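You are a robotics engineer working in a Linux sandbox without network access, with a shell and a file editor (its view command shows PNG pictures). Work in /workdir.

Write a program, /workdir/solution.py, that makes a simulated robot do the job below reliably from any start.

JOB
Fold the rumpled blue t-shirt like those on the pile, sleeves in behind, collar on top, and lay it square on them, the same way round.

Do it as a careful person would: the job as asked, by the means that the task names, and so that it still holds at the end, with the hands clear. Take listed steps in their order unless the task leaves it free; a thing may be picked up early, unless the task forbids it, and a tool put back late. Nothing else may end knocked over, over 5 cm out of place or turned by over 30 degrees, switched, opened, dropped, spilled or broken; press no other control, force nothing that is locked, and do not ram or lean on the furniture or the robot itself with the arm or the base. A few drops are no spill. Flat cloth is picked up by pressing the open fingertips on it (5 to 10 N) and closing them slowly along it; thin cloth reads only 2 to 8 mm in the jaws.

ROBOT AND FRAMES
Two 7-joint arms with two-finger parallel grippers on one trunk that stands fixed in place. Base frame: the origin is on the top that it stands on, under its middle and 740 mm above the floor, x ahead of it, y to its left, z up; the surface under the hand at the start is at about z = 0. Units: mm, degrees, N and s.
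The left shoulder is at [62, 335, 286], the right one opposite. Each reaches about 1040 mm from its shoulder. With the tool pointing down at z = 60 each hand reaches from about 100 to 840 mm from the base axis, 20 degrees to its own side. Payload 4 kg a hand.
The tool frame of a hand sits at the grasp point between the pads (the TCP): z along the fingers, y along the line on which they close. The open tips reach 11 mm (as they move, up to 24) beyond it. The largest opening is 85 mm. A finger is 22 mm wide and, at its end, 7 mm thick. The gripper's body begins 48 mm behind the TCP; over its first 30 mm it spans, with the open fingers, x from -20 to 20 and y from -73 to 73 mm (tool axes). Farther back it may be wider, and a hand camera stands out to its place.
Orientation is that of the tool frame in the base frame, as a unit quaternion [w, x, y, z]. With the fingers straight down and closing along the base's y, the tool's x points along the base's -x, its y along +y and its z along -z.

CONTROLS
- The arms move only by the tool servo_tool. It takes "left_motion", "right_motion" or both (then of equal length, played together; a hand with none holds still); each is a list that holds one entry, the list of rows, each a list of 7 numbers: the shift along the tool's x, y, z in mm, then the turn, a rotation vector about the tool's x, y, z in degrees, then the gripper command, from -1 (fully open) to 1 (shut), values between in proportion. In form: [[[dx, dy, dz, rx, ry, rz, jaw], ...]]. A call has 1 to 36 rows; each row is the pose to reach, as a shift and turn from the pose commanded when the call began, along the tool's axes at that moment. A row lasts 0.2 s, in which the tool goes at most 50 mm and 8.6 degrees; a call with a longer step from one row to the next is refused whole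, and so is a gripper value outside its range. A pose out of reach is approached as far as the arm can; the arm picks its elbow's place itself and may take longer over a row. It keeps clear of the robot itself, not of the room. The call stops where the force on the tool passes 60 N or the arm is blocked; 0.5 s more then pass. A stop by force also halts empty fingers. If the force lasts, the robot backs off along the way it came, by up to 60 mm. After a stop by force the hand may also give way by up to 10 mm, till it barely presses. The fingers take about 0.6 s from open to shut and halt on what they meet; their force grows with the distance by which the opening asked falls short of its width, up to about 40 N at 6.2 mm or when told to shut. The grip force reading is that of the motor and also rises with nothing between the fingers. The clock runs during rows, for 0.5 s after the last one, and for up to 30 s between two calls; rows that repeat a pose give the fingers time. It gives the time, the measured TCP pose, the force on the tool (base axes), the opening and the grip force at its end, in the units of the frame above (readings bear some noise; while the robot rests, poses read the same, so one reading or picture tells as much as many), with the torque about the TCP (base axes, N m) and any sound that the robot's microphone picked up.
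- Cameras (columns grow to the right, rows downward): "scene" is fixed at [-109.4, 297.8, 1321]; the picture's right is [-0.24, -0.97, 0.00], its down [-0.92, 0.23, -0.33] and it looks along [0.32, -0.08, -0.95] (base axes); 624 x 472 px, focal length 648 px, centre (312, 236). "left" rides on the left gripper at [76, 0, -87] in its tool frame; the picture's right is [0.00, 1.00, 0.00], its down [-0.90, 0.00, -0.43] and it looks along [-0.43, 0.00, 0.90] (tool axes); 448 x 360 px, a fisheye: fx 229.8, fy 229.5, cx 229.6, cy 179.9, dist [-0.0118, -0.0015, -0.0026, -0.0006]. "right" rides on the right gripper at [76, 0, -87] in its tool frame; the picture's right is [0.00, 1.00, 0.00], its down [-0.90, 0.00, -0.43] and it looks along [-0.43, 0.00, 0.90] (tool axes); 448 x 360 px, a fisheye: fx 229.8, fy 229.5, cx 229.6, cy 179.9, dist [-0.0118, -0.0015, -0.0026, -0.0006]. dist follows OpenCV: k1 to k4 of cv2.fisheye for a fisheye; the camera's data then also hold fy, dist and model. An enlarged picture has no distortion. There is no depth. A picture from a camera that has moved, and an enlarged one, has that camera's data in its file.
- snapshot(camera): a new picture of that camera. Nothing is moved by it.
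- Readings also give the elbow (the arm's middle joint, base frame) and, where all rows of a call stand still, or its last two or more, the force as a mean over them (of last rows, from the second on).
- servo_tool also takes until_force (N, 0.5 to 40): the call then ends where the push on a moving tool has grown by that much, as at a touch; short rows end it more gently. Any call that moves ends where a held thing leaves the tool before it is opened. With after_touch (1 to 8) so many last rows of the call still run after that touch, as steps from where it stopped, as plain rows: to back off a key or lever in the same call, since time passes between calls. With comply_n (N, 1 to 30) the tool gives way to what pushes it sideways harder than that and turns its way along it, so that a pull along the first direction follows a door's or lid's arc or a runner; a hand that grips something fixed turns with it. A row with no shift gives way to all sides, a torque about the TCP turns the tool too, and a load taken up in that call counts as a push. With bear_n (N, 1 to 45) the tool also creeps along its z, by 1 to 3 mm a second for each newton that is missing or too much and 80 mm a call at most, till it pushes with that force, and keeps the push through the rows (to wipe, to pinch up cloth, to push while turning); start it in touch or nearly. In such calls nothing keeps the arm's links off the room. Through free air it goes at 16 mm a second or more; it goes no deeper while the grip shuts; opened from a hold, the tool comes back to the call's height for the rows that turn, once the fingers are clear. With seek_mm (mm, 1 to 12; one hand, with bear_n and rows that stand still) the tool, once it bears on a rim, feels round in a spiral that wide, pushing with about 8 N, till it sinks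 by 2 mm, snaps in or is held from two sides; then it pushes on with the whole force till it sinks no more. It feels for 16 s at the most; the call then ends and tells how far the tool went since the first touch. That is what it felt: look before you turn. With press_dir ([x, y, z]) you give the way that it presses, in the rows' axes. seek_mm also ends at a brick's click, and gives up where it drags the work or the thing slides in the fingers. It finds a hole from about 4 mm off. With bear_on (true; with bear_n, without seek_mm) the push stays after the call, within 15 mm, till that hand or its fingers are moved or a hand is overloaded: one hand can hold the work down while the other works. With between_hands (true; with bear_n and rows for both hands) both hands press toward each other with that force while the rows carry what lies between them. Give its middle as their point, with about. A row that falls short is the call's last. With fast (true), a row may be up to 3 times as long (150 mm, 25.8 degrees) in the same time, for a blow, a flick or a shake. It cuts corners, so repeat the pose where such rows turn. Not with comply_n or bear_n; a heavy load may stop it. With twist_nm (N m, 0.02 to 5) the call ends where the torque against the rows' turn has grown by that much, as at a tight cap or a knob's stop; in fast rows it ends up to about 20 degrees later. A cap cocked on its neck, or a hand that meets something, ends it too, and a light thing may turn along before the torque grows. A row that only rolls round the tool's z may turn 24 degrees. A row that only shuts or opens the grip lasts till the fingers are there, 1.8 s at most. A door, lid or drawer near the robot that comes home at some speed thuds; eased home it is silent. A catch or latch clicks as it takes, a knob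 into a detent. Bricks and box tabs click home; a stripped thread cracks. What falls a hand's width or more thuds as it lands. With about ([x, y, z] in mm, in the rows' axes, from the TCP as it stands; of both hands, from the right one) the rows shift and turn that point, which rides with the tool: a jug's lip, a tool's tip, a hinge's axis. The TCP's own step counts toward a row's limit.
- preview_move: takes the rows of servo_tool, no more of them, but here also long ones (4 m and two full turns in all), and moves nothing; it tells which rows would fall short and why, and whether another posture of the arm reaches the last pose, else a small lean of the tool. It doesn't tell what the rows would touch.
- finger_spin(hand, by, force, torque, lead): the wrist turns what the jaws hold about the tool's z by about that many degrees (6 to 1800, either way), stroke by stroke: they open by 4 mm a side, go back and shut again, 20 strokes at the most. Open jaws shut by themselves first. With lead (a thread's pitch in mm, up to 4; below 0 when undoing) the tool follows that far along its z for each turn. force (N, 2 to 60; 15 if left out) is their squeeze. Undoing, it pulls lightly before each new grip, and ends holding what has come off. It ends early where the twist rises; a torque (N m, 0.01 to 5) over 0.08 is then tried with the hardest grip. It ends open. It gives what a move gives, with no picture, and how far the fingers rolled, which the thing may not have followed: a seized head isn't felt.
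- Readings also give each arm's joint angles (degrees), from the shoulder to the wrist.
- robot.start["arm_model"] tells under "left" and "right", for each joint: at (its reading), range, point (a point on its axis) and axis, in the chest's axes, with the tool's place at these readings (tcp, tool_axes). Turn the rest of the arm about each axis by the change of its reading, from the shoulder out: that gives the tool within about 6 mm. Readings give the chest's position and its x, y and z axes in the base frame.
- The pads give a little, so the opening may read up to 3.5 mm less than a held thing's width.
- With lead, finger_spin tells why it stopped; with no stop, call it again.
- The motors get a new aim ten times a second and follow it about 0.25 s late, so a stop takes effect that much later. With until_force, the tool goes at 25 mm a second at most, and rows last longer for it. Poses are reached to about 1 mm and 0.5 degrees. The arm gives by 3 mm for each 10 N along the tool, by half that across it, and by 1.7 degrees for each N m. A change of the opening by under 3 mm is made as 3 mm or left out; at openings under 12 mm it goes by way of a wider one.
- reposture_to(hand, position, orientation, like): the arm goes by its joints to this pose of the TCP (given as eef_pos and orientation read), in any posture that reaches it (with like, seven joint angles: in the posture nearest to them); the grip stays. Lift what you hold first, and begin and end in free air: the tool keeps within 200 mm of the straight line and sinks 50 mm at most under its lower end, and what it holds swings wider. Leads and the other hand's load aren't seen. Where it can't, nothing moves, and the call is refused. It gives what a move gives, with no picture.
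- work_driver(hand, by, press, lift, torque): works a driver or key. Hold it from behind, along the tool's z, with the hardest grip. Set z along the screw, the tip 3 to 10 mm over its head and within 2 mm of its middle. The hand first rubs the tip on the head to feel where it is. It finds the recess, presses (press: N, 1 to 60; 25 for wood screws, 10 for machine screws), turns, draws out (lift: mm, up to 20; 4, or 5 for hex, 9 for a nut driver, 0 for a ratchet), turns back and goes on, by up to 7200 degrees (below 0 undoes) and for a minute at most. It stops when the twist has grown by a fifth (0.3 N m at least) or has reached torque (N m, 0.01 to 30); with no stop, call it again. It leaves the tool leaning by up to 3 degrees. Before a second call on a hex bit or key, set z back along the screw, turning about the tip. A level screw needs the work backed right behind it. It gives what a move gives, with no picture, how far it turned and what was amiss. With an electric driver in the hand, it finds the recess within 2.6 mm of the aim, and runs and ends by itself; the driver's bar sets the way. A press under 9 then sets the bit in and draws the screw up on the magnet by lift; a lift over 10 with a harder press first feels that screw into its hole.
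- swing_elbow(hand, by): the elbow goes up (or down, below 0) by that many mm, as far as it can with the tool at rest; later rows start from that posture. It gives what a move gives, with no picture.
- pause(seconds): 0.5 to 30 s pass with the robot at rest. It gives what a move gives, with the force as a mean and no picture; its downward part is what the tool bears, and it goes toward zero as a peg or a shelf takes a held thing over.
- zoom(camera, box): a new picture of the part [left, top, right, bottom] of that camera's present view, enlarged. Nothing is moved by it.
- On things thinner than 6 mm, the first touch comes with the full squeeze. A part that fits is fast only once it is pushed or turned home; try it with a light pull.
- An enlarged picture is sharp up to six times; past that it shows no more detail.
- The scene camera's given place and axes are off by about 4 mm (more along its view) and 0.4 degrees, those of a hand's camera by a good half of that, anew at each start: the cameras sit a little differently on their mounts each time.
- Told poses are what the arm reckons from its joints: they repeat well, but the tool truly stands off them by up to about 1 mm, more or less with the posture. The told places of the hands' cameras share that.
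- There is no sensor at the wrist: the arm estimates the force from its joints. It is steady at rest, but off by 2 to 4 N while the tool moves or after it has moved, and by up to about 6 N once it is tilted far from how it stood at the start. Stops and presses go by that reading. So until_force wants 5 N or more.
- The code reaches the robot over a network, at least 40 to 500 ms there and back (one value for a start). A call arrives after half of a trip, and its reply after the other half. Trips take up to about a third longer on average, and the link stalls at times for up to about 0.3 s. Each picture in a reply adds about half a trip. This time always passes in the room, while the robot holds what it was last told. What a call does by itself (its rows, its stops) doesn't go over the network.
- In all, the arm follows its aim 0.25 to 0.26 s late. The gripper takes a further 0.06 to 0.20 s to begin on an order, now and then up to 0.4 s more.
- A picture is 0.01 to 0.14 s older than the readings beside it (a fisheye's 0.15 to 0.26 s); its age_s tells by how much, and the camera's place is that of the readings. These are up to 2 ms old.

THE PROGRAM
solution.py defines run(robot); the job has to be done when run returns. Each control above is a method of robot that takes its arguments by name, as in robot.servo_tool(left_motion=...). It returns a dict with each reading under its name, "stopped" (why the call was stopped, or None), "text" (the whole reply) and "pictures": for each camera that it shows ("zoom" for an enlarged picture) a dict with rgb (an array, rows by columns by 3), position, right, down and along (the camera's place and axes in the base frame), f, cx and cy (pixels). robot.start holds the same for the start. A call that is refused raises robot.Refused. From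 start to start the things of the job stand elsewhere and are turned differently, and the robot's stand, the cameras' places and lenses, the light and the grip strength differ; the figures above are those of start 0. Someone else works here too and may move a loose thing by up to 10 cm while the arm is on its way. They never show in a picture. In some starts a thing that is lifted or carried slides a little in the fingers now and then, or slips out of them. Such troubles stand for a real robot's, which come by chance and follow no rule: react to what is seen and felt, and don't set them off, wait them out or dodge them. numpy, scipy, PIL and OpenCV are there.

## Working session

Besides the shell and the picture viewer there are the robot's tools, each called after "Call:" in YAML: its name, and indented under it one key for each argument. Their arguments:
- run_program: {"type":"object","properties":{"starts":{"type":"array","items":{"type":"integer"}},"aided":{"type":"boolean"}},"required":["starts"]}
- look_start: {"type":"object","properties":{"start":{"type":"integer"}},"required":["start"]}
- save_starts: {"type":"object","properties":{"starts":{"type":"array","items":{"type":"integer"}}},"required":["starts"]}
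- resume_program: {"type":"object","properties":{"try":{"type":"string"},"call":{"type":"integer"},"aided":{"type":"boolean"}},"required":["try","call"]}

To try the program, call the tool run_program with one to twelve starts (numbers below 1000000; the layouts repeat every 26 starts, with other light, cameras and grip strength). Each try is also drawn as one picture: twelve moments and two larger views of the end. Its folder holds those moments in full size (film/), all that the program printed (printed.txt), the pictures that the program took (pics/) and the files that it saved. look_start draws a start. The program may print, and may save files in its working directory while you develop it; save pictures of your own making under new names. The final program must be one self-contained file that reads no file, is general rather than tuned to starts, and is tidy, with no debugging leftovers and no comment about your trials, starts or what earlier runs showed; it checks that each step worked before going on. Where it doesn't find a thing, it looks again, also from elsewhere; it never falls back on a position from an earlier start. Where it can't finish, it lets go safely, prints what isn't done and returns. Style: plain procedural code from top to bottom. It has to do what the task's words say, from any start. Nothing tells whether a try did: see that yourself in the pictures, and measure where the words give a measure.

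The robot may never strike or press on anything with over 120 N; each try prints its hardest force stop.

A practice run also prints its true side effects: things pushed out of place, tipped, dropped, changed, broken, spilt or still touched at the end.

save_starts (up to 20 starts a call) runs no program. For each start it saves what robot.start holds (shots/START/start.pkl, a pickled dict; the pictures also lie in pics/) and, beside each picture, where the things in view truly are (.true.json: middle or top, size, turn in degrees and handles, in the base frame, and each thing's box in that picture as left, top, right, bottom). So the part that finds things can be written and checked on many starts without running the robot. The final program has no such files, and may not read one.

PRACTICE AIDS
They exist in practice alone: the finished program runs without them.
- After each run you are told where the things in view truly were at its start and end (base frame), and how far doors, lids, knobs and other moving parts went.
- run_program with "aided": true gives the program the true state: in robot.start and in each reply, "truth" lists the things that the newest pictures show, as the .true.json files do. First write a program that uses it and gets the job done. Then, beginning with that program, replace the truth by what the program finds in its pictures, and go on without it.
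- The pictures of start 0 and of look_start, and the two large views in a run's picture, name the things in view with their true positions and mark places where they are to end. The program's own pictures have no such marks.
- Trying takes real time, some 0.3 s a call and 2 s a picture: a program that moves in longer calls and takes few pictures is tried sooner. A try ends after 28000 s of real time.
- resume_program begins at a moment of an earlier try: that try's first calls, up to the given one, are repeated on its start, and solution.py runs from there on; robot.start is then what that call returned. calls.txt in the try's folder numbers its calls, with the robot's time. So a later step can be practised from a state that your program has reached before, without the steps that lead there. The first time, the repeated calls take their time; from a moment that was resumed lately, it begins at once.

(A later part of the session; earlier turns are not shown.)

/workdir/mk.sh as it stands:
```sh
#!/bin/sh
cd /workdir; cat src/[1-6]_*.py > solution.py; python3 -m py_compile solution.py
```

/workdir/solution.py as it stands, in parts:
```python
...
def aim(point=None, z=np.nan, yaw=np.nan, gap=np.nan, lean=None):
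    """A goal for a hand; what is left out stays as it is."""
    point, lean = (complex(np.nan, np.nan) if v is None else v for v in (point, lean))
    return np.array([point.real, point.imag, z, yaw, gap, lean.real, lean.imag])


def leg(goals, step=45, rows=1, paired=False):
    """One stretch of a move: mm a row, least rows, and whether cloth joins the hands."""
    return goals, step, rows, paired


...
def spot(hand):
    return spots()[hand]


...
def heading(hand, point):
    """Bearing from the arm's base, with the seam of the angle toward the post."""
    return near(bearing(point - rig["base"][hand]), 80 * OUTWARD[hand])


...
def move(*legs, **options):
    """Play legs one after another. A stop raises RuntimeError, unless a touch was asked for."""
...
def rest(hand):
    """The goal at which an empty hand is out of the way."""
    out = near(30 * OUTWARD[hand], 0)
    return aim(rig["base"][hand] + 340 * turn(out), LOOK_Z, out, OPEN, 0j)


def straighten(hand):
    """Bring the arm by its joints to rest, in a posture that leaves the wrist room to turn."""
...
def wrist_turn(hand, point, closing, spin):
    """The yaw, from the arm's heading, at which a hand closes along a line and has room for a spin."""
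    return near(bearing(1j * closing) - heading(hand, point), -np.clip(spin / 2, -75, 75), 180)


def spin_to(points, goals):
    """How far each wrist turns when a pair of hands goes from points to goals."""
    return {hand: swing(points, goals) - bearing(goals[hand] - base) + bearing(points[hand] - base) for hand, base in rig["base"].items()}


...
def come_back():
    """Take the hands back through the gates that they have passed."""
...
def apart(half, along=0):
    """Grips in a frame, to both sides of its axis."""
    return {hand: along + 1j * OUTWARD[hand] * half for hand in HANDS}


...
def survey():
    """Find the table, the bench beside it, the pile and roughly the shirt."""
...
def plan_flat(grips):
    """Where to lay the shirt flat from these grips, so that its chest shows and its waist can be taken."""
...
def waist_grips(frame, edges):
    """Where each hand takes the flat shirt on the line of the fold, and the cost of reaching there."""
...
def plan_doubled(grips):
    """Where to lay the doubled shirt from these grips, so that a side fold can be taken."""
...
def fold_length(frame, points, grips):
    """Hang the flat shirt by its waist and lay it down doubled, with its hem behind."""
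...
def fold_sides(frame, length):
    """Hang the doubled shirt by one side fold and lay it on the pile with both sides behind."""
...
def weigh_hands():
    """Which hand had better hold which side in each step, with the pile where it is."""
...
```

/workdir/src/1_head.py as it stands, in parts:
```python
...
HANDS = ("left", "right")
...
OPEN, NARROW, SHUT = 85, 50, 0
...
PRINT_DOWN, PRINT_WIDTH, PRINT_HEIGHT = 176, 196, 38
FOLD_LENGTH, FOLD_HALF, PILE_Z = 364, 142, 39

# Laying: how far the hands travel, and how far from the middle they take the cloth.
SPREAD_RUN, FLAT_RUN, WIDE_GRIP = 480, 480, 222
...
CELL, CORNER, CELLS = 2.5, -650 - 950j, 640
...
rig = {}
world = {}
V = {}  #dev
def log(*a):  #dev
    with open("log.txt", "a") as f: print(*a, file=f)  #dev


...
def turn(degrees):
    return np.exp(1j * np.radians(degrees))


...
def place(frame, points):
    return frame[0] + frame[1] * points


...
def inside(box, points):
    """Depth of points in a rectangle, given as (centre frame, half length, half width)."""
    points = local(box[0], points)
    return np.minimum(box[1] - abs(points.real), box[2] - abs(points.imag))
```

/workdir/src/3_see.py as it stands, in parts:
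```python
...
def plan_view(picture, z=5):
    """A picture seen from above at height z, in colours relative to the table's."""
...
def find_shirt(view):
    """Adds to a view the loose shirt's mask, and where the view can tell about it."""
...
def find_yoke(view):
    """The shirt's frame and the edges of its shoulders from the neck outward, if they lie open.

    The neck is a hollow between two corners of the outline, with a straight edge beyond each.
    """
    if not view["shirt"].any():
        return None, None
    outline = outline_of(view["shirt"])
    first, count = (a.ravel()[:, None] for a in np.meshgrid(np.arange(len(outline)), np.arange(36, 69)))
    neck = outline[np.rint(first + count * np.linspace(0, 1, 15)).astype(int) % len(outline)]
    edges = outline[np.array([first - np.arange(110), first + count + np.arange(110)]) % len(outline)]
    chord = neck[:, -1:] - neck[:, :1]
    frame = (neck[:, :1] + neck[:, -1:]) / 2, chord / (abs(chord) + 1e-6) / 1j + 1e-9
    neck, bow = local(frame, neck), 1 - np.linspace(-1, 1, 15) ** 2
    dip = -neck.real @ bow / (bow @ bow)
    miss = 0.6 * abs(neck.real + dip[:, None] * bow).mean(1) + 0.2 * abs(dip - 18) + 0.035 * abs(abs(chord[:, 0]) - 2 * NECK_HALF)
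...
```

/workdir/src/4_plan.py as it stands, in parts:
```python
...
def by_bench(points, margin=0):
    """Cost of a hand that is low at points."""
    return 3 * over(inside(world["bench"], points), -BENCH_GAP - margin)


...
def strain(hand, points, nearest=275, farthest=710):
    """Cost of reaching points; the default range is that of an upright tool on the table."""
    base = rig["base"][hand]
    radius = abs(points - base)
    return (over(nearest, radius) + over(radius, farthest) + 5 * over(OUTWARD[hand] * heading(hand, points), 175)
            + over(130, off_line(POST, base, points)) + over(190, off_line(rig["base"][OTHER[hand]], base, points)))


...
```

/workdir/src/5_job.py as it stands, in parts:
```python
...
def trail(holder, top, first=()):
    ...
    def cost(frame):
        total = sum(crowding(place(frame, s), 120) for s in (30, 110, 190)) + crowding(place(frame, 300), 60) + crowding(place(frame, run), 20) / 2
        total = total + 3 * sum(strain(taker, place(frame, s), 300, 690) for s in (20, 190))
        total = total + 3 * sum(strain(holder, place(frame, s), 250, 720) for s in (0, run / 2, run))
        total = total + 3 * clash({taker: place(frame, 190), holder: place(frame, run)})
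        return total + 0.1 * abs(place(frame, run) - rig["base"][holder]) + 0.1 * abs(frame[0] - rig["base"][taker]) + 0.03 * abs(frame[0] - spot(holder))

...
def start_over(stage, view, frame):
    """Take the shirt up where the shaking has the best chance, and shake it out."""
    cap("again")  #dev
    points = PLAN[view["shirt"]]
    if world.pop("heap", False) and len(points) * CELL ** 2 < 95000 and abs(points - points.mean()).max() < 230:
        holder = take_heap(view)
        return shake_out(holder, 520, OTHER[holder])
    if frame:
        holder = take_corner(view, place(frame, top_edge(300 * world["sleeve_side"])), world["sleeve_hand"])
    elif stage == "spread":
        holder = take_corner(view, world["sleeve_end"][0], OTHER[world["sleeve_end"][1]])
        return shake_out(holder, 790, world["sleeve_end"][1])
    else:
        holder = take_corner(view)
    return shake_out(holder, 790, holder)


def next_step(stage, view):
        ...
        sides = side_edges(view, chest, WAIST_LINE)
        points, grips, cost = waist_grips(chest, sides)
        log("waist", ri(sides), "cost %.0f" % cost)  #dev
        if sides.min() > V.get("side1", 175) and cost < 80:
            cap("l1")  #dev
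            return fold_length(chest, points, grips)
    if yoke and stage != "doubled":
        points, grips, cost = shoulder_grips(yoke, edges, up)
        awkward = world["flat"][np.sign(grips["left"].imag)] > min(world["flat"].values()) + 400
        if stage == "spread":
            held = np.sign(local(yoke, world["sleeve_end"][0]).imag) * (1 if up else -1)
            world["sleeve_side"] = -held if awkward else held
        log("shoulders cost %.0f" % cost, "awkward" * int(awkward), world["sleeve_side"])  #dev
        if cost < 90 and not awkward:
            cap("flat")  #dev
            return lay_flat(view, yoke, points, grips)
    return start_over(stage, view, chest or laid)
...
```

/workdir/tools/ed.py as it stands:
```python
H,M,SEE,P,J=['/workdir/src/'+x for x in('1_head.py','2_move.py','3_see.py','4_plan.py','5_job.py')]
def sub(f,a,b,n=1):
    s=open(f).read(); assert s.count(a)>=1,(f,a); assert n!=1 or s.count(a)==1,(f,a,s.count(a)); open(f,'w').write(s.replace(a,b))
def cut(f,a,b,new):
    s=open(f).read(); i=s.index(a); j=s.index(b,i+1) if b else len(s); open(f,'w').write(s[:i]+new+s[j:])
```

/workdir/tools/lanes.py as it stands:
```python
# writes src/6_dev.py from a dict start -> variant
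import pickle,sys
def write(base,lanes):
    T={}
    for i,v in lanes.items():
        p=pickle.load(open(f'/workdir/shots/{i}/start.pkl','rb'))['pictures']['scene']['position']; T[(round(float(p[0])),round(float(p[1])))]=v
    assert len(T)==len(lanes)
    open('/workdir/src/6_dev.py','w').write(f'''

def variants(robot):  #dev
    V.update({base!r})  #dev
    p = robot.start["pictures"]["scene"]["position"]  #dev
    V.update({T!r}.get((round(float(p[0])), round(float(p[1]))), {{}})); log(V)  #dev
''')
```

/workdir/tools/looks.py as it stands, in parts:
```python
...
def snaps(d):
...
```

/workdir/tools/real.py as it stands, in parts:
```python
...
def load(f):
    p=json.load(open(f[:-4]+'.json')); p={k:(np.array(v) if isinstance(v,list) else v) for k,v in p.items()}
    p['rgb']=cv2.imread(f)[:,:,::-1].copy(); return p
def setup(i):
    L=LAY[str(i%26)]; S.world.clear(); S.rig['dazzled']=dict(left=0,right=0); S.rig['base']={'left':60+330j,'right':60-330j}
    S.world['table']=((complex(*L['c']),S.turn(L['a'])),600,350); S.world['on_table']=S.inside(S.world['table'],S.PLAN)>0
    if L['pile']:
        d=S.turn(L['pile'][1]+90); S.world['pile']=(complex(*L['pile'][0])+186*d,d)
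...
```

```bash
cd /workdir; python3 - <<'E'
import sys; sys.path.insert(0,'tools')
from ed import *
sub(J,"""        total = total + 3 * sum(strain(taker, place(frame, s), 300, 690) for s in (20, 190))
""","""        total = total + 3 * sum(strain(taker, place(frame, s), 300, 690) for s in (20, 190)) + sum(by_bench(place(frame, s), 90) for s in (0, run)) / 2
""")
sub(SEE,"""    if not view["shirt"].any():
        return None, None
""","""    if view["shirt"].sum() * CELL ** 2 < HEAP_AREA:
        return None, None
""")
sub(H,"""FOLD_LENGTH, FOLD_HALF, PILE_Z = 364, 142, 39
""","""FOLD_LENGTH, FOLD_HALF, PILE_Z = 364, 142, 39
HEAP_AREA = 95000
""")
sub(J,"len(points) * CELL ** 2 < 95000","len(points) * CELL ** 2 < HEAP_AREA")
sub(J,"min(world[\"flat\"].values()) + 400","min(world[\"flat\"].values()) + 300")
E
./mk.sh; cat exp/e12.py | head -30; cat tools/lay.py | head -30
python3 - <<'E'
import sys; sys.path[:0]=['/workdir/tools','/workdir']
from looks import *
for i in (1,2,6,7,8,10,12,13,16,17,20):
    o=[]
    for f,c,n in snaps(f'/workdir/runs/011_start{i}'):
        if c=='scene' or not (n.startswith('yoke') or n.startswith('print')): continue
        setup(i); v=S.find_shirt(S.plan_view(load(f))); o.append(int(v['shirt'].sum()*6.25/1000))
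    print(i,o)
E
```

```text
def total(hand, tip, z, lean, yaw):
    out = tip - rig["base"][hand]
    return aim(tip, z, yaw, 20, lean - least_tilt(np.array([abs(out)]), np.array([z]))[0] * out / abs(out))


def swivel(hand):
    p, R = measured(hand); S = np.array([rig["base"][hand].real, rig["base"][hand].imag, 286]); W = p - R.apply([0, 0, 310]); E = np.array(rig["reading"][hand + "_elbow"])
    u = (W - S) / np.linalg.norm(W - S); s = np.cross(u, [0, 0, 1]); s /= np.linalg.norm(s); up = np.cross(s, u)
    m = min(off_line(POST, complex(*a[:2]), complex(*b[:2])) for a, b in ((S, E), (E, W)))
    return f"sw {np.degrees(np.arctan2((E - S) @ s, (E - S) @ up)):.0f} mast {m:.0f} E{ri(E)} W{ri(W)}"


def go(goals, step=45):
    try:
        move(leg(goals, step))
    except RuntimeError as e:
        log("STOP", e)
    log("     ", *[swivel(h) for h in goals], [l[:300] for l in rig["reading"]["text"].split("\n")[:2]] if V.get("text") else "")


def job():
    k = V["k"]
    if k == "survey":
        survey(); log("PILE", fr(pile_box()[0])); return
    for hand in HANDS: straighten(hand)
    go({"right": aim(rig["base"]["right"] + 450 * turn(-90), 400, -90, 20, 0j)})
    go({"left": total("left", 250 - 150j, 450, 0j, -70)})
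    if k == "swing":
import sys,os; sys.path[:0]=['/workdir/tools','/workdir']
import numpy as np,cv2,solution as S
from mock import LAY,bench
from mont import mont
def px(z): z=np.atleast_1d(z); return np.int32(np.c_[(650-z.imag)/4,(850-z.real)/4])
def poly(im,z,col,closed=True): cv2.polylines(im,[px(np.array(z))],closed,col,1,cv2.LINE_AA)
def base(i):
    L=LAY[str(i)]; d=S.turn(L['pile'][1]+90); S.world.update(pile=(complex(*L['pile'][0])+186*d,d),table=((complex(*L['c']),S.turn(L['a'])),600,350))
    S.rig.update(base={'left':60+330j,'right':60-330j},state={'left':S.aim(300+100j,300,0,0,0j),'right':S.aim(300-200j,300,0,0,0j)})
    im=np.full((360,400,3),255,np.uint8); b=S.world['bench']=bench(int(i)); poly(im,S.place(b[0],np.array([400+415j,400-415j,-400-415j,-400+415j])),(0,120,255))
    for b in (60+330j,60-330j):
        for r in (260,730): poly(im,b+r*S.turn(np.arange(0,360,5)),(215,215,215))
    poly(im,S.place(S.world['table'][0],np.array([600+350j,600-350j,-600-350j,-600+350j])),(0,0,0))
    poly(im,S.place(S.world['pile'],np.r_[S.top_edge(np.linspace(-143,143,20)),-372+143j,-372-143j]),(150,0,0))
    for b in(0,-80,60+330j,60-330j): cv2.circle(im,px(b)[0].tolist(),12,(0,0,0),1)
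    return im
if __name__=='__main__':
    mont([base(i) for i in sys.argv[1:]],4,'/workdir/view/a.png',1,sys.argv[1:])
1 [168]
2 [43, 221, 0]
6 [123]
7 []
8 [110]
10 [42, 169, 230, 0]
12 []
13 [145]
16 []
17 [45, 194, 245, 0]
20 [137, 155]
```

```bash
cd /workdir; python3 - <<'E'
import sys; sys.path[:0]=['/workdir/tools','/workdir']
from looks import *
for d in sorted(glob.glob('/workdir/runs/011_start*')+glob.glob('/workdir/runs/009_start*')):
    i=int(d.split('start')[1]); o=[]; sn=snaps(d)
    for k,(f,c,n) in enumerate(sn[:-1]):
        if c=='scene' or not (sn[k+1][1]=='scene' and (sn[k+1][2].startswith('yoke') or sn[k+1][2].startswith('print'))): continue
        setup(i); v=S.find_shirt(S.plan_view(load(f))); o.append(int(v['shirt'].sum()*6.25/1000))
    print(d[-12:],o)
E
```

```text
s/009_start1 [45, 133, 148, 145, 183, 147, 193, 143, 9]
/009_start11 [45, 99, 176, 171]
/009_start12 [44, 23, 102, 101, 30]
/009_start13 [46, 103, 126, 89]
/009_start16 [46, 126, 173, 159, 9]
/009_start17 [45, 208, 233, 170, 3]
/009_start18 []
s/009_start2 [43, 198, 229, 160]
/009_start25 [45, 148, 195, 153, 190, 136, 195, 132, 197, 132]
s/009_start4 [43, 214, 214, 157, 13]
s/009_start7 [48, 123, 165, 102, 188, 156, 0]
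s/009_start8 [46, 149, 204, 155, 203, 170, 4]
s/011_start1 [48, 181]
/011_start10 [42, 169, 230, 144, 0]
/011_start12 [45]
/011_start13 [46, 161, 145]
/011_start16 [136]
/011_start17 [45, 194, 245, 0]
/011_start18 [46]
s/011_start2 [43, 202, 221, 65, 0]
/011_start20 [45, 99, 162]
s/011_start6 [50, 157]
s/011_start7 [10]
s/011_start8 [46, 162, 205, 110]
```

```bash
cd /workdir; sed -i 's/^HEAP_AREA = 95000/HEAP_AREA = 75000/' src/1_head.py; cat > exp/e13.py <<'E'


_pair_leg = pair_leg
FLOOR = [0]


def pair_leg(points, z, step=45):
    return _pair_leg(points, max(z, FLOOR[0]), step)


def check_hold(*hands):
    pass


def tauten(grips, most):
    return grips


def photo(hand, _photo=photo):
    if hand != "scene" or V.get("shots"): return _photo(hand)


def pinch(points, closings, floor=0, goals=None, gap=NARROW, shifts=None):
    above = {}
    for hand, point in points.items():
        yaw = heading(hand, point) + wrist_turn(hand, point, closings[hand], spin_to(points, goals)[hand] if goals else 0)
        lean = np.clip(0.45 * (inside(world["bench"], point) + 135), 0, 24) * (world["bench"][0][1] / turn(yaw)).real * turn(yaw)
        above[hand] = aim(point, 240, yaw, gap, lean)
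    move(leg(above, 100), leg({hand: aim(z=130) for hand in points}, 70))


def lift(shift, z):
    move(pair_leg({hand: spot(hand) + shift for hand in HANDS}, z, 60))


def locate_pile(centre, _f=locate_pile):
    if "pile" not in world: _f(centre)


def tidy():
    try:
        come_back()
        move(leg({h: aim(z=400) for h in HANDS}, 60)); move(leg({h: rest(h) for h in HANDS}, 100))
    except RuntimeError as e:
        log("TIDY STOP", e)
        for hand in HANDS: straighten(hand)
    for hand in HANDS:
        if abs(rig["reading"][hand + "_joint angles"][2]) > 20:
            log("STRAIGHTEN", hand); straighten(hand)


def job():
    survey()
    weigh_hands()
    sides = dict(world["sides"])
    for name, fn in V["do"]:
        log("=====", name, fn)
        try:
            if name == "L2":
                world["sides"] = {fn: 0}
                FLOOR[0] = 130
                d = min((plan_doubled(apart(s * WIDE_GRIP)) for s in (1, -1)), key=lambda o: o[1])
                FLOOR[0] = 0
                fold_sides(d[0], FOLD_LENGTH)
                world["sides"] = sides
            if name == "L1":
                FLOOR[0] = 130
                flat = plan_flat(apart(fn * 205, -80))[0]
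                points, grips, cost = waist_grips(flat, np.array([245, 245]))
                fold_length(flat, points, grips)
        except RuntimeError as e:
            log("STOP", e)
        tidy()
E
python3 - <<'E'
import sys; sys.path.insert(0,'/workdir/tools')
import lanes
L=[('L2',(1,'left')),('L2',(-1,'left')),('L1',-1),('L1',1)]
D=[('L2',(1,'left')),('L2',(1,'right')),('L1',-1),('L1',1)]
A=[('L2',(1,'left')),('L1',-1),('L1',1)]
lanes.write({'do':L},{5:{'do':D},15:{'do':D},23:{'do':D},18:{'do':A},6:{'do':A},1:{'do':A}})
E
./mk.sh; cat exp/e13.py >> solution.py; python3 -m py_compile solution.py
```

```text
(no output)
```

Call:
run_program:
  starts: [0,3,9,14,21,24,5,15,23,18,6,1]

```text
start 0: the program ran to its end; ended at 146 s after 46 calls; force stops 0; side effects: none; picture: runs/013_start0/film.png
truly, at the start (base frame, mm): blue t-shirt middle [232.0, 141.0, 45.0], its own corners (two of the hem, then the upper outer ends) [[221.0, 144.0, 55.0], [229.0, 54.0, 1.0], [214.0, 121.0, 1.0], [356.0, 121.0, 1.0]], the middle of its top edge [269.0, 130.0, 4.0], 13% lying open
truly, at the end (base frame, mm): blue t-shirt middle [232.0, 141.0, 45.0], its own corners (two of the hem, then the upper outer ends) [[221.0, 144.0, 55.0], [229.0, 54.0, 1.0], [214.0, 121.0, 1.0], [356.0, 121.0, 1.0]], the middle of its top edge [269.0, 130.0, 4.0], 13% lying open

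start 3: the program ran to its end; ended at 143 s after 47 calls; force stops 0; side effects: none; picture: runs/013_start3/film.png
truly, at the start (base frame, mm): blue t-shirt middle [169.0, 120.0, 45.0], its own corners (two of the hem, then the upper outer ends) [[158.0, 124.0, 55.0], [166.0, 34.0, 2.0], [151.0, 100.0, 1.0], [293.0, 100.0, 1.0]], the middle of its top edge [206.0, 109.0, 4.0], 13% lying open
truly, at the end (base frame, mm): blue t-shirt middle [169.0, 120.0, 45.0], its own corners (two of the hem, then the upper outer ends) [[158.0, 124.0, 55.0], [166.0, 34.0, 2.0], [151.0, 100.0, 1.0], [293.0, 100.0, 1.0]], the middle of its top edge [206.0, 109.0, 4.0], 13% lying open; sanding stone middle [650.0, -340.0, 177.0], turned 50.0 degrees

start 9: the program ran to its end; ended at 156 s after 52 calls; force stops 0; side effects: none; picture: runs/013_start9/film.png
truly, at the start (base frame, mm): blue t-shirt middle [172.0, 158.0, 45.0], its own corners (two of the hem, then the upper outer ends) [[167.0, 169.0, 55.0], [108.0, 100.0, 2.0], [145.0, 157.0, 1.0], [245.0, 55.0, 1.0]], the middle of its top edge [190.0, 124.0, 4.0], 13% lying open
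truly, at the end (base frame, mm): blue t-shirt middle [172.0, 158.0, 45.0], its own corners (two of the hem, then the upper outer ends) [[167.0, 169.0, 55.0], [108.0, 100.0, 2.0], [145.0, 157.0, 1.0], [245.0, 55.0, 1.0]], the middle of its top edge [190.0, 124.0, 4.0], 13% lying open; sanding stone middle [650.0, -340.0, 177.0], turned 50.0 degrees

start 14: the program ran to its end; ended at 150 s after 49 calls; force stops 0; side effects: none; picture: runs/013_start14/film.png
truly, at the start (base frame, mm): blue t-shirt middle [203.0, 139.0, 45.0], its own corners (two of the hem, then the upper outer ends) [[194.0, 147.0, 55.0], [168.0, 60.0, 2.0], [179.0, 128.0, 1.0], [311.0, 75.0, 1.0]], the middle of its top edge [234.0, 115.0, 4.0], 13% lying open
truly, at the end (base frame, mm): blue t-shirt middle [203.0, 139.0, 45.0], its own corners (two of the hem, then the upper outer ends) [[194.0, 147.0, 55.0], [168.0, 60.0, 2.0], [179.0, 128.0, 1.0], [311.0, 75.0, 1.0]], the middle of its top edge [234.0, 115.0, 4.0], 13% lying open; sanding stone middle [650.0, -340.0, 177.0], turned 50.0 degrees

start 21: the program ran to its end; ended at 162 s after 52 calls; force stops 0; side effects: none; picture: runs/013_start21/film.png
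truly, at the start (base frame, mm): blue t-shirt middle [257.0, -150.0, 45.0], its own corners (two of the hem, then the upper outer ends) [[265.0, -140.0, 55.0], [178.0, -116.0, 2.0], [246.0, -126.0, 1.0], [194.0, -258.0, 1.0]], the middle of its top edge [234.0, -181.0, 4.0], 13% lying open
truly, at the end (base frame, mm): blue t-shirt middle [257.0, -150.0, 45.0], its own corners (two of the hem, then the upper outer ends) [[265.0, -140.0, 55.0], [178.0, -116.0, 2.0], [246.0, -126.0, 1.0], [194.0, -258.0, 1.0]], the middle of its top edge [234.0, -181.0, 4.0], 13% lying open

start 24: the program ran to its end; ended at 156 s after 48 calls; force stops 0; side effects: none; picture: runs/013_start24/film.png
truly, at the start (base frame, mm): blue t-shirt middle [271.0, -133.0, 45.0], its own corners (two of the hem, then the upper outer ends) [[282.0, -127.0, 55.0], [208.0, -74.0, 2.0], [268.0, -107.0, 1.0], [174.0, -214.0, 1.0]], the middle of its top edge [239.0, -154.0, 4.0], 13% lying open
truly, at the end (base frame, mm): blue t-shirt middle [271.0, -133.0, 45.0], its own corners (two of the hem, then the upper outer ends) [[282.0, -127.0, 55.0], [208.0, -74.0, 2.0], [268.0, -107.0, 1.0], [174.0, -214.0, 1.0]], the middle of its top edge [239.0, -154.0, 4.0], 13% lying open

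start 5: the program ran to its end; ended at 154 s after 45 calls; force stops 0; side effects: none; picture: runs/013_start5/film.png
truly, at the start (base frame, mm): blue t-shirt middle [205.0, -102.0, 45.0], its own corners (two of the hem, then the upper outer ends) [[194.0, -103.0, 55.0], [241.0, -180.0, 2.0], [198.0, -127.0, 1.0], [325.0, -63.0, 1.0]], the middle of its top edge [243.0, -95.0, 4.0], 13% lying open; sanding stone middle [850.0, -30.0, 177.0], turned 95.0 degrees
truly, at the end (base frame, mm): blue t-shirt middle [205.0, -102.0, 45.0], its own corners (two of the hem, then the upper outer ends) [[194.0, -103.0, 55.0], [241.0, -180.0, 2.0], [198.0, -127.0, 1.0], [325.0, -63.0, 1.0]], the middle of its top edge [243.0, -95.0, 4.0], 13% lying open

start 15: the program ran to its end; ended at 159 s after 46 calls; force stops 0; side effects: none; picture: runs/013_start15/film.png
truly, at the start (base frame, mm): blue t-shirt middle [163.0, -62.0, 45.0], its own corners (two of the hem, then the upper outer ends) [[152.0, -65.0, 55.0], [207.0, -137.0, 2.0], [158.0, -88.0, 1.0], [278.0, -12.0, 1.0]], the middle of its top edge [200.0, -51.0, 4.0], 13% lying open; folded blue t-shirt middle [244.0, -606.0, 29.0], turned -86.0 degrees; folded blue t-shirt middle [260.0, -597.0, 9.0], turned -89.0 degrees; sanding stone middle [900.0, -30.0, 177.0], turned 95.0 degrees; blank steel bracket middle [930.0, 150.0, 168.0], turned 102.0 degrees
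truly, at the end (base frame, mm): blue t-shirt middle [163.0, -62.0, 45.0], its own corners (two of the hem, then the upper outer ends) [[151.0, -65.0, 55.0], [207.0, -137.0, 2.0], [158.0, -88.0, 1.0], [278.0, -12.0, 1.0]], the middle of its top edge [200.0, -51.0, 4.0], 13% lying open; folded blue t-shirt middle [244.0, -606.0, 29.0], turned -86.0 degrees; folded blue t-shirt middle [260.0, -597.0, 9.0], turned -89.0 degrees

start 23: the program ran to its end; ended at 174 s after 46 calls; force stops 0; side effects: none; picture: runs/013_start23/film.png
truly, at the start (base frame, mm): blue t-shirt middle [174.0, -49.0, 45.0], its own corners (two of the hem, then the upper outer ends) [[162.0, -48.0, 55.0], [189.0, -134.0, 2.0], [161.0, -72.0, 1.0], [300.0, -42.0, 1.0]], the middle of its top edge [213.0, -52.0, 4.0], 13% lying open; sanding stone middle [850.0, -30.0, 177.0], turned 95.0 degrees
truly, at the end (base frame, mm): blue t-shirt middle [174.0, -49.0, 45.0], its own corners (two of the hem, then the upper outer ends) [[162.0, -48.0, 55.0], [189.0, -134.0, 2.0], [161.0, -72.0, 1.0], [300.0, -42.0, 1.0]], the middle of its top edge [213.0, -52.0, 4.0], 13% lying open

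start 18: the program ran to its end; ended at 115 s after 42 calls; force stops 0; side effects: none; picture: runs/013_start18/film.png
truly, at the start (base frame, mm): blue t-shirt middle [192.0, -131.0, 45.0], its own corners (two of the hem, then the upper outer ends) [[182.0, -138.0, 55.0], [256.0, -190.0, 1.0], [196.0, -158.0, 1.0], [288.0, -49.0, 1.0]], the middle of its top edge [225.0, -110.0, 4.0], 13% lying open; folded blue t-shirt middle [467.0, -438.0, 29.0], turned -28.0 degrees; folded blue t-shirt middle [469.0, -424.0, 9.0], turned -30.0 degrees
truly, at the end (base frame, mm): blue t-shirt middle [192.0, -131.0, 45.0], its own corners (two of the hem, then the upper outer ends) [[182.0, -138.0, 55.0], [256.0, -190.0, 1.0], [196.0, -158.0, 1.0], [288.0, -49.0, 1.0]], the middle of its top edge [225.0, -110.0, 4.0], 13% lying open; blank steel bracket middle [516.0, 587.0, 168.0], turned 147.0 degrees; sanding stone middle [622.0, 438.0, 177.0], turned 140.0 degrees; folded blue t-shirt middle [467.0, -438.0, 29.0], turned -28.0 degrees; cardboard sheet middle [624.0, 680.0, 162.0], turned 135.0 degrees; felt dauber middle [693.0, 608.0, 201.0], turned 135.0 degrees; folded blue t-shirt middle [469.0, -424.0, 9.0], turned -30.0 degrees

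start 6: the program ran to its end; ended at 111 s after 37 calls; force stops 0; side effects: none; picture: runs/013_start6/film.png
truly, at the start (base frame, mm): blue t-shirt middle [136.0, -112.0, 45.0], its own corners (two of the hem, then the upper outer ends) [[129.0, -122.0, 55.0], [218.0, -139.0, 1.0], [150.0, -135.0, 1.0], [190.0, 2.0, 1.0]], the middle of its top edge [156.0, -79.0, 4.0], 13% lying open; folded blue t-shirt middle [441.0, -369.0, 29.0], turned -33.0 degrees; folded blue t-shirt middle [441.0, -350.0, 9.0], turned -35.0 degrees
truly, at the end (base frame, mm): blue t-shirt middle [136.0, -112.0, 45.0], its own corners (two of the hem, then the upper outer ends) [[129.0, -122.0, 55.0], [218.0, -139.0, 1.0], [150.0, -135.0, 1.0], [190.0, 2.0, 1.0]], the middle of its top edge [156.0, -79.0, 4.0], 13% lying open; blank steel bracket middle [445.0, 587.0, 168.0], turned 147.0 degrees; sanding stone middle [552.0, 438.0, 177.0], turned 140.0 degrees; felt dauber middle [622.0, 608.0, 201.0], turned 135.0 degrees; cardboard sheet middle [553.0, 680.0, 162.0], turned 135.0 degrees; folded blue t-shirt middle [441.0, -369.0, 29.0], turned -33.0 degrees; layout dye pad middle [700.0, 530.0, 176.0], turned -165.0 degrees; folded blue t-shirt middle [441.0, -350.0, 9.0], turned -35.0 degrees

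start 1: the program ran to its end; ended at 115 s after 38 calls; force stops 0; side effects: none; picture: runs/013_start1/film.png
truly, at the start (base frame, mm): blue t-shirt middle [164.0, -104.0, 45.0], its own corners (two of the hem, then the upper outer ends) [[157.0, -114.0, 55.0], [246.0, -130.0, 1.0], [178.0, -126.0, 1.0], [216.0, 11.0, 1.0]], the middle of its top edge [184.0, -71.0, 4.0], 13% lying open; folded blue t-shirt middle [498.0, -450.0, 29.0], turned -28.0 degrees; folded blue t-shirt middle [500.0, -436.0, 9.0], turned -30.0 degrees
truly, at the end (base frame, mm): blue t-shirt middle [164.0, -104.0, 45.0], its own corners (two of the hem, then the upper outer ends) [[157.0, -114.0, 55.0], [246.0, -130.0, 1.0], [178.0, -126.0, 1.0], [216.0, 11.0, 1.0]], the middle of its top edge [184.0, -71.0, 4.0], 13% lying open; blank steel bracket middle [516.0, 587.0, 168.0], turned 147.0 degrees; sanding stone middle [622.0, 438.0, 177.0], turned 140.0 degrees; cardboard sheet middle [624.0, 680.0, 162.0], turned 135.0 degrees; felt dauber middle [693.0, 608.0, 201.0], turned 135.0 degrees; folded blue t-shirt middle [498.0, -450.0, 29.0], turned -28.0 degrees; folded blue t-shirt middle [500.0, -436.0, 9.0], turned -30.0 degrees
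```

```bash
cd /workdir; for i in 0 3 9 14 21 24 5 15 23 18 6 1; do echo "#### $i"; grep -v "^  [0-9]" runs/013_start$i/log.txt | grep -v "^{'do\|^table\|^pile" | cut -c1-260 | sed "s/'left'/l/g; s/'right'/r/g"; done
```

```text
#### 0
weighed left {(1, l): 7, (1, r): 170, (-1, l): 30, (-1, r): 143} {1: 9, -1: 143} {1: 42, -1: 75}
===== L2 (1, l)
side fold [510,252]@45.0 1 left cost 2 [[335,287],[163,116]] to [-107,-357]@-50.4 [[-56,-186],[-211,1]]
   OFF left [76,50,-15] 33.4 ["left hand out of reach, approached as far as the arm can: row 21 (row 21: the arm would meet the robot's body; short by 10.0 mm and 6.0 degrees)"]
   OFF right [6,-28,-17] 25.8 ["left hand out of reach, approached as far as the arm can: row 21 (row 21: the arm would meet the robot's body; short by 10.0 mm and 6.0 degrees)"]
STOP the left arm fell short
   steered 8 ['[1,-10]', '[-5,10]']
STRAIGHTEN left
STRAIGHTEN right
===== L2 (-1, l)
side fold [540,236]@6.5 -1 left cost 37 [[459,77],[217,49]] to [-107,-357]@-50.4 [[-285,-376],[-440,-189]]
   OFF right [2,-1,-4] 0.6 []
   OFF left [80,56,-17] 33.9 ["left hand out of reach, approached as far as the arm can: row 23 (row 23: the arm would meet the robot's body; short by 12.0 mm and 6.0 degrees)"]
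   OFF right [10,-28,-15] 26.6 ["left hand out of reach, approached as far as the arm can: row 23 (row 23: the arm would meet the robot's body; short by 12.0 mm and 6.0 degrees)"]
STOP the left arm fell short
STRAIGHTEN right
===== L1 -1
length fold [64,320]@164.5 [[341,13],[460,441]] [[0,222],[0,-222]] to [284,234]@134.0 cost 250
STRAIGHTEN right
===== L1 1
length fold [686,128]@-21.0 [[440,460],[281,46]] [[0,222],[0,-222]] to [540,236]@6.5 cost 95
STRAIGHTEN left
#### 3
weighed left {(1, l): 8, (1, r): 185, (-1, l): 28, (-1, r): 212} {1: 190, -1: 220} {1: 432, -1: 277}
===== L2 (1, l)
side fold [184,240]@168.0 1 left cost 65 [[250,74],[488,23]] to [-96,-304]@-54.0 [[-34,-136],[-177,60]]
   steered 9 ['[3,-2]', '[-3,4]']
STRAIGHTEN left
STRAIGHTEN right
===== L2 (-1, l)
side fold [466,192]@-7.0 -1 left cost 46 [[350,56],[108,86]] to [-96,-304]@-54.0 [[-275,-311],[-418,-115]]
   OFF left [73,19,-21] 37.1 ["left hand out of reach, approached as far as the arm can: row 24 (row 24: the arm would meet the robot's body; short by 12.0 mm and 8.0 degrees)"]
   OFF right [-7,-59,-18] 27.2 ["left hand out of reach, approached as far as the arm can: row 24 (row 24: the arm would meet the robot's body; short by 12.0 mm and 8.0 degrees)"]
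STOP the left arm fell short
   steered 5 ['[-2,-6]', '[-3,13]']
   OFF left [-378,-131,-4] 46.1 ["left hand out of reach, approached as far as the arm can: row 1 (row 1: the arm would meet the robot's body; short by 46.0 mm and 3.0 degrees)"]
   OFF right [-375,62,-45] 49.8 ["left hand out of reach, approached as far as the arm can: row 1 (row 1: the arm would meet the robot's body; short by 46.0 mm and 3.0 degrees)"]
TIDY STOP the left arm fell short
===== L1 -1
length fold [72,356]@147.0 [[244,-20],[486,352]] [[0,222],[0,-222]] to [244,252]@138.0 cost 290
===== L1 1
length fold [520,-94]@-45.0 [[430,310],[116,-4]] [[0,222],[0,-222]] to [466,192]@-7.0 cost 142
#### 9
weighed left {(1, l): 10, (1, r): 228, (-1, l): 32, (-1, r): 212} {1: 199, -1: 215} {1: 437, -1: 274}
===== L2 (1, l)
side fold [184,240]@168.0 1 left cost 63 [[250,74],[488,23]] to [-129,-335]@-39.7 [[-110,-158],[-297,-2]]
   steered 9 ['[3,-2]', '[-3,4]']
STRAIGHTEN left
STRAIGHTEN right
===== L2 (-1, l)
side fold [466,192]@-7.0 -1 left cost 46 [[350,56],[108,86]] to [-129,-335]@-39.7 [[-301,-387],[-488,-232]]
   OFF left [99,49,-14] 27.2 ["left hand out of reach, approached as far as the arm can: row 23 (row 23: the arm would meet the robot's body; short by 11.0 mm and 4.0 degrees)"]
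   OFF right [45,-19,-18] 22.6 ["left hand out of reach, approached as far as the arm can: row 23 (row 23: the arm would meet the robot's body; short by 11.0 mm and 4.0 degrees)"]
STOP the left arm fell short
   steered 7 ['[-2,-5]', '[-7,11]']
STRAIGHTEN right
===== L1 -1
length fold [72,356]@147.0 [[244,-20],[486,352]] [[0,222],[0,-222]] to [244,252]@138.0 cost 278
===== L1 1
length fold [520,-94]@-45.0 [[430,310],[116,-4]] [[0,222],[0,-222]] to [466,192]@-7.0 cost 142
#### 14
weighed left {(1, l): 4, (1, r): 130, (-1, l): 25, (-1, r): 132} {1: 183, -1: 168} {1: 355, -1: 221}
===== L2 (1, l)
side fold [244,260]@139.0 1 left cost 41 [[221,83],[404,-77]] to [-63,-278]@-35.4 [[-57,-99],[-255,41]]
   steered 13 ['[3,-3]', '[6,-4]']
   OFF left [-4,2,0] 0.5 []
STRAIGHTEN right
===== L2 (-1, l)
side fold [474,192]@-5.5 -1 left cost 43 [[361,53],[119,76]] to [-63,-278]@-35.4 [[-230,-342],[-428,-202]]
   OFF left [44,12,-10] 26.4 ["left hand out of reach, approached as far as the arm can: row 24 (row 24: the arm would meet the robot's body; short by 12.0 mm and 7.0 degrees)"]
   OFF right [15,-21,-8] 10.4 ["left hand out of reach, approached as far as the arm can: row 24 (row 24: the arm would meet the robot's body; short by 12.0 mm and 7.0 degrees)"]
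STRAIGHTEN left
STRAIGHTEN right
===== L1 -1
length fold [72,356]@147.0 [[244,-20],[486,352]] [[0,222],[0,-222]] to [244,260]@139.0 cost 168
===== L1 1
length fold [530,-100]@-45.0 [[440,304],[126,-10]] [[0,222],[0,-222]] to [474,192]@-5.5 cost 184
STRAIGHTEN right
#### 21
weighed left {(1, l): 7, (1, r): 69, (-1, l): 31, (-1, r): 326} {1: 134, -1: 145} {1: 149, -1: 72}
===== L2 (1, l)
side fold [474,-132]@13.0 1 left cost 47 [[344,-9],[107,-64]] to [-334,47]@-141.4 [[-164,-8],[26,144]]
   OFF left [1,2,4] 0.3 []
   OFF right [-3,-2,-1] 0.3 []
   steered 5 ['[-26,9]', '[-26,22]']
STRAIGHTEN left
STRAIGHTEN right
===== L2 (-1, l)
side fold [476,-30]@51.0 -1 left cost 78 [[529,-201],[377,-390]] to [-334,47]@-141.4 [[-349,225],[-160,377]]
   OFF left [5,1,0] 0.5 []
   OFF right [-2,-3,-3] 0.3 []
STRAIGHTEN left
STRAIGHTEN right
===== L1 -1
length fold [134,-336]@-149.0 [[547,-347],[319,34]] [[0,222],[0,-222]] to [280,6]@126.5 cost 145
STRAIGHTEN right
===== L1 1
length fold [686,-134]@19.5 [[283,-41],[431,-460]] [[0,222],[0,-222]] to [474,-132]@13.0 cost 134
#### 24
weighed left {(1, l): 17, (1, r): 37, (-1, l): 30, (-1, r): 61} {1: 175, -1: 147} {1: 169, -1: 73}
===== L2 (1, l)
side fold [290,2]@123.0 1 left cost 12 [[219,-162],[351,-366]] to [-286,24]@-118.6 [[-108,40],[8,253]]
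STRAIGHTEN left
STRAIGHTEN right
===== L2 (-1, l)
side fold [476,-30]@51.0 -1 left cost 103 [[529,-201],[377,-390]] to [-286,24]@-118.6 [[-370,183],[-253,396]]
   steered 9 ['[4,-35]', '[-28,14]']
   OFF left [250,-124,271] 34.0 ["left hand out of reach, approached as far as the arm can: row 13 (row 13: the arm would meet the robot's body; short by 13.0 mm and 2.0 degrees)"]
   OFF right [245,-142,274] 34.4 ["left hand out of reach, approached as far as the arm can: row 13 (row 13: the arm would meet the robot's body; short by 13.0 mm and 2.0 degrees)"]
STOP the left arm fell short
STRAIGHTEN left
===== L1 -1
length fold [134,-336]@-149.0 [[547,-347],[319,34]] [[0,222],[0,-222]] to [310,-84]@130.0 cost 277
===== L1 1
length fold [686,-134]@19.5 [[283,-41],[431,-460]] [[0,222],[0,-222]] to [476,-30]@51.0 cost 259
#### 5
weighed left {(1, l): 18, (1, r): 46, (-1, l): 426, (-1, r): 536} {1: 0, -1: 264} {1: 319, -1: 291}
===== L2 (1, l)
side fold [472,-118]@12.5 1 left cost 0 [[343,6],[106,-47]] to [340,-618]@0.0 [[241,-469],[-2,-469]]
   OFF left [4,-1,-4] 0.6 []
   OFF left [6,-1,-1] 0.5 []
===== L2 (1, r)
side fold [510,-50]@7.5 1 right cost 22 [[392,85],[151,53]] to [340,-618]@0.0 [[241,-469],[-2,-469]]
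   steered 24 ['[-43,-5]', '[4,-19]']
   OFF left [13,-167,358] 84.3 ['left hand out of reach, approached as far as the arm can: row 8 (row 8: the arm would meet the other arm; short by 11.0 mm and 4.0 degrees)', 'right hand out of reach, approached as far as the arm can: row 8 (row 8: the arm wou
   OFF right [-1,-174,386] 12.8 ['left hand out of reach, approached as far as the arm can: row 8 (row 8: the arm would meet the other arm; short by 11.0 mm and 4.0 degrees)', 'right hand out of reach, approached as far as the arm can: row 8 (row 8: the arm wo
STOP stopped in row 8 (left hand): the arm was blocked (arm near the other arm); the commanded pose is now the measured one
   OFF left [-464,-300,-105] 151.8 ['left hand out of reach, approached as far as the arm can: row 5 (row 5: the arm would meet the other arm; short by 22.0 mm and 5.0 degrees)']
   OFF right [-71,-206,-84] 114.5 ['left hand out of reach, approached as far as the arm can: row 5 (row 5: the arm would meet the other arm; short by 22.0 mm and 5.0 degrees)']
TIDY STOP the left arm fell short
===== L1 -1
length fold [52,-324]@-153.5 [[463,-367],[265,30]] [[0,222],[0,-222]] to [300,-54]@-84.0 cost 342
   OFF left [-2,1,-4] 0.4 []
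   OFF right [-4,0,2] 0.7 []
   OFF left [-190,320,-37] 66.2 ['left hand out of reach, approached as far as the arm can: row 13 (row 13: joint 1 at its end (1 is at the shoulder); short by 46.0 mm and 7.0 degrees)']
   OFF right [34,158,-34] 50.7 ['left hand out of reach, approached as far as the arm can: row 13 (row 13: joint 1 at its end (1 is at the shoulder); short by 46.0 mm and 7.0 degrees)']
TIDY STOP the left arm fell short
===== L1 1
length fold [646,-110]@19.0 [[244,-14],[388,-434]] [[0,222],[0,-222]] to [510,-50]@7.5 cost 60
   OFF left [-1,0,6] 0.2 []
#### 15
weighed left {(1, l): 18, (1, r): 37, (-1, l): 446, (-1, r): 451} {1: 0, -1: 132} {1: 220, -1: 112}
===== L2 (1, l)
side fold [466,-94]@15.0 1 left cost 0 [[332,24],[97,-39]] to [434,-594]@4.6 [[323,-453],[81,-473]]
STRAIGHTEN right
===== L2 (1, r)
side fold [534,-52]@1.0 1 right cost 10 [[432,95],[189,91]] to [434,-594]@4.6 [[323,-453],[81,-473]]
   OFF right [4,1,2] 0.6 []
   steered 12 ['[-30,-2]', '[10,-10]']
   OFF left [12,-185,343] 76.4 ['stopped in row 9 (left hand): the arm was blocked (arm near the other arm); the commanded pose is now the measured one']
   OFF right [15,-201,360] 9.3 ['stopped in row 9 (left hand): the arm was blocked (arm near the other arm); the commanded pose is now the measured one']
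STOP stopped in row 9 (left hand): the arm was blocked (arm near the other arm); the commanded pose is now the measured one
   OFF left [-417,-391,-81] 164.1 ['stopped in row 2 (left hand): the arm was blocked (arm near the other arm); the commanded pose is now the measured one']
   OFF right [-11,-217,-69] 138.7 ['stopped in row 2 (left hand): the arm was blocked (arm near the other arm); the commanded pose is now the measured one']
TIDY STOP stopped in row 2 (left hand): the arm was blocked (arm near the other arm); the commanded pose is now the measured one
===== L1 -1
length fold [70,-320]@-155.0 [[480,-374],[292,29]] [[0,222],[0,-222]] to [288,-102]@-99.0 cost 225
STRAIGHTEN left
===== L1 1
length fold [362,-386]@-83.0 [[540,-13],[99,-67]] [[0,222],[0,-222]] to [534,-52]@1.0 cost 25
#### 23
weighed left {(1, l): 19, (1, r): 36, (-1, l): 306, (-1, r): 269} {1: 0, -1: 269} {1: 325, -1: 303}
===== L2 (1, l)
side fold [466,-94]@15.0 1 left cost 0 [[332,24],[97,-39]] to [283,-607]@-7.6 [[205,-446],[-36,-414]]
STRAIGHTEN left
===== L2 (1, r)
side fold [510,-50]@7.5 1 right cost 22 [[392,85],[151,53]] to [283,-607]@-7.6 [[205,-446],[-36,-414]]
   steered 25 ['[-49,-1]', '[-1,-30]']
   OFF left [-16,-204,316] 86.2 ['left hand out of reach, approached as far as the arm can: row 8 (row 8: the arm would meet the other arm; short by 6.0 mm and 2.0 degrees)']
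   OFF right [-30,-216,340] 21.6 ['left hand out of reach, approached as far as the arm can: row 8 (row 8: the arm would meet the other arm; short by 6.0 mm and 2.0 degrees)']
STOP the left arm fell short
   steered 7 ['[-36,-25]', '[1,-5]']
   OFF left [-573,-355,-39] 161.7 ['right hand out of reach, approached as far as the arm can: row 1 (row 1: the arm would meet the other arm; short by 13.0 mm and 7.0 degrees)']
   OFF right [-181,-225,-7] 126.6 ['right hand out of reach, approached as far as the arm can: row 1 (row 1: the arm would meet the other arm; short by 13.0 mm and 7.0 degrees)']
TIDY STOP the left arm fell short
===== L1 -1
length fold [52,-324]@-153.5 [[463,-367],[265,30]] [[0,222],[0,-222]] to [300,-54]@-84.0 cost 342
   OFF left [-180,312,-34] 65.6 ['left hand out of reach, approached as far as the arm can: row 13 (row 13: joint 1 at its end (1 is at the shoulder); short by 34.0 mm and 6.0 degrees)']
   OFF right [38,156,-35] 51.1 ['left hand out of reach, approached as far as the arm can: row 13 (row 13: joint 1 at its end (1 is at the shoulder); short by 34.0 mm and 6.0 degrees)']
TIDY STOP the left arm fell short
===== L1 1
length fold [646,-110]@19.0 [[244,-14],[388,-434]] [[0,222],[0,-222]] to [510,-50]@7.5 cost 60
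#### 18
weighed left {(1, l): 8, (1, r): 1344, (-1, l): 92, (-1, r): 1661} {1: 58, -1: 196} {1: 285, -1: 225}
===== L2 (1, l)
side fold [464,126]@54.0 1 left cost 0 [[285,133],[142,-63]] to [561,-276]@61.6 [[382,-292],[267,-506]]
STRAIGHTEN right
===== L1 -1
length fold [150,-334]@-131.5 [[548,-220],[215,74]] [[0,222],[0,-222]] to [224,48]@130.5 cost 197
STRAIGHTEN left
STRAIGHTEN right
===== L1 1
length fold [646,-208]@-23.5 [[414,135],[269,-199]] [[0,222],[0,-142]] to [464,126]@54.0 cost 59
#### 6
weighed left {(1, l): 2, (1, r): 1376, (-1, l): 27, (-1, r): 1508} {1: 202, -1: 527} {1: 426, -1: 611}
===== L2 (1, l)
side fold [424,146]@61.5 1 left cost 0 [[246,130],[130,-83]] to [546,-217]@56.1 [[367,-216],[231,-418]]
===== L1 -1
length fold [158,-358]@-113.5 [[501,-126],[94,51]] [[0,222],[0,-222]] to [424,146]@61.5 cost 202
STRAIGHTEN left
===== L1 1
length fold [872,-258]@11.0 [[487,-107],[572,-543]] [[0,222],[0,-222]] to [424,146]@61.5 cost 202
#### 1
weighed left {(1, l): 9, (1, r): 1361, (-1, l): 118, (-1, r): 1757} {1: 47, -1: 126} {1: 279, -1: 186}
===== L2 (1, l)
side fold [474,-124]@11.5 1 left cost 0 [[347,2],[109,-46]] to [588,-285]@61.4 [[410,-300],[294,-514]]
   OFF left [5,0,1] 0.5 []
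STRAIGHTEN right
===== L1 -1
length fold [158,-334]@-131.0 [[555,-216],[219,75]] [[0,222],[0,-222]] to [234,34]@131.5 cost 126
STRAIGHTEN left
STRAIGHTEN right
===== L1 1
length fold [644,-220]@-25.0 [[422,129],[268,-201]] [[0,222],[0,-142]] to [458,126]@54.5 cost 49
   OFF right [4,-2,0] 0.3 []
STRAIGHTEN left
```

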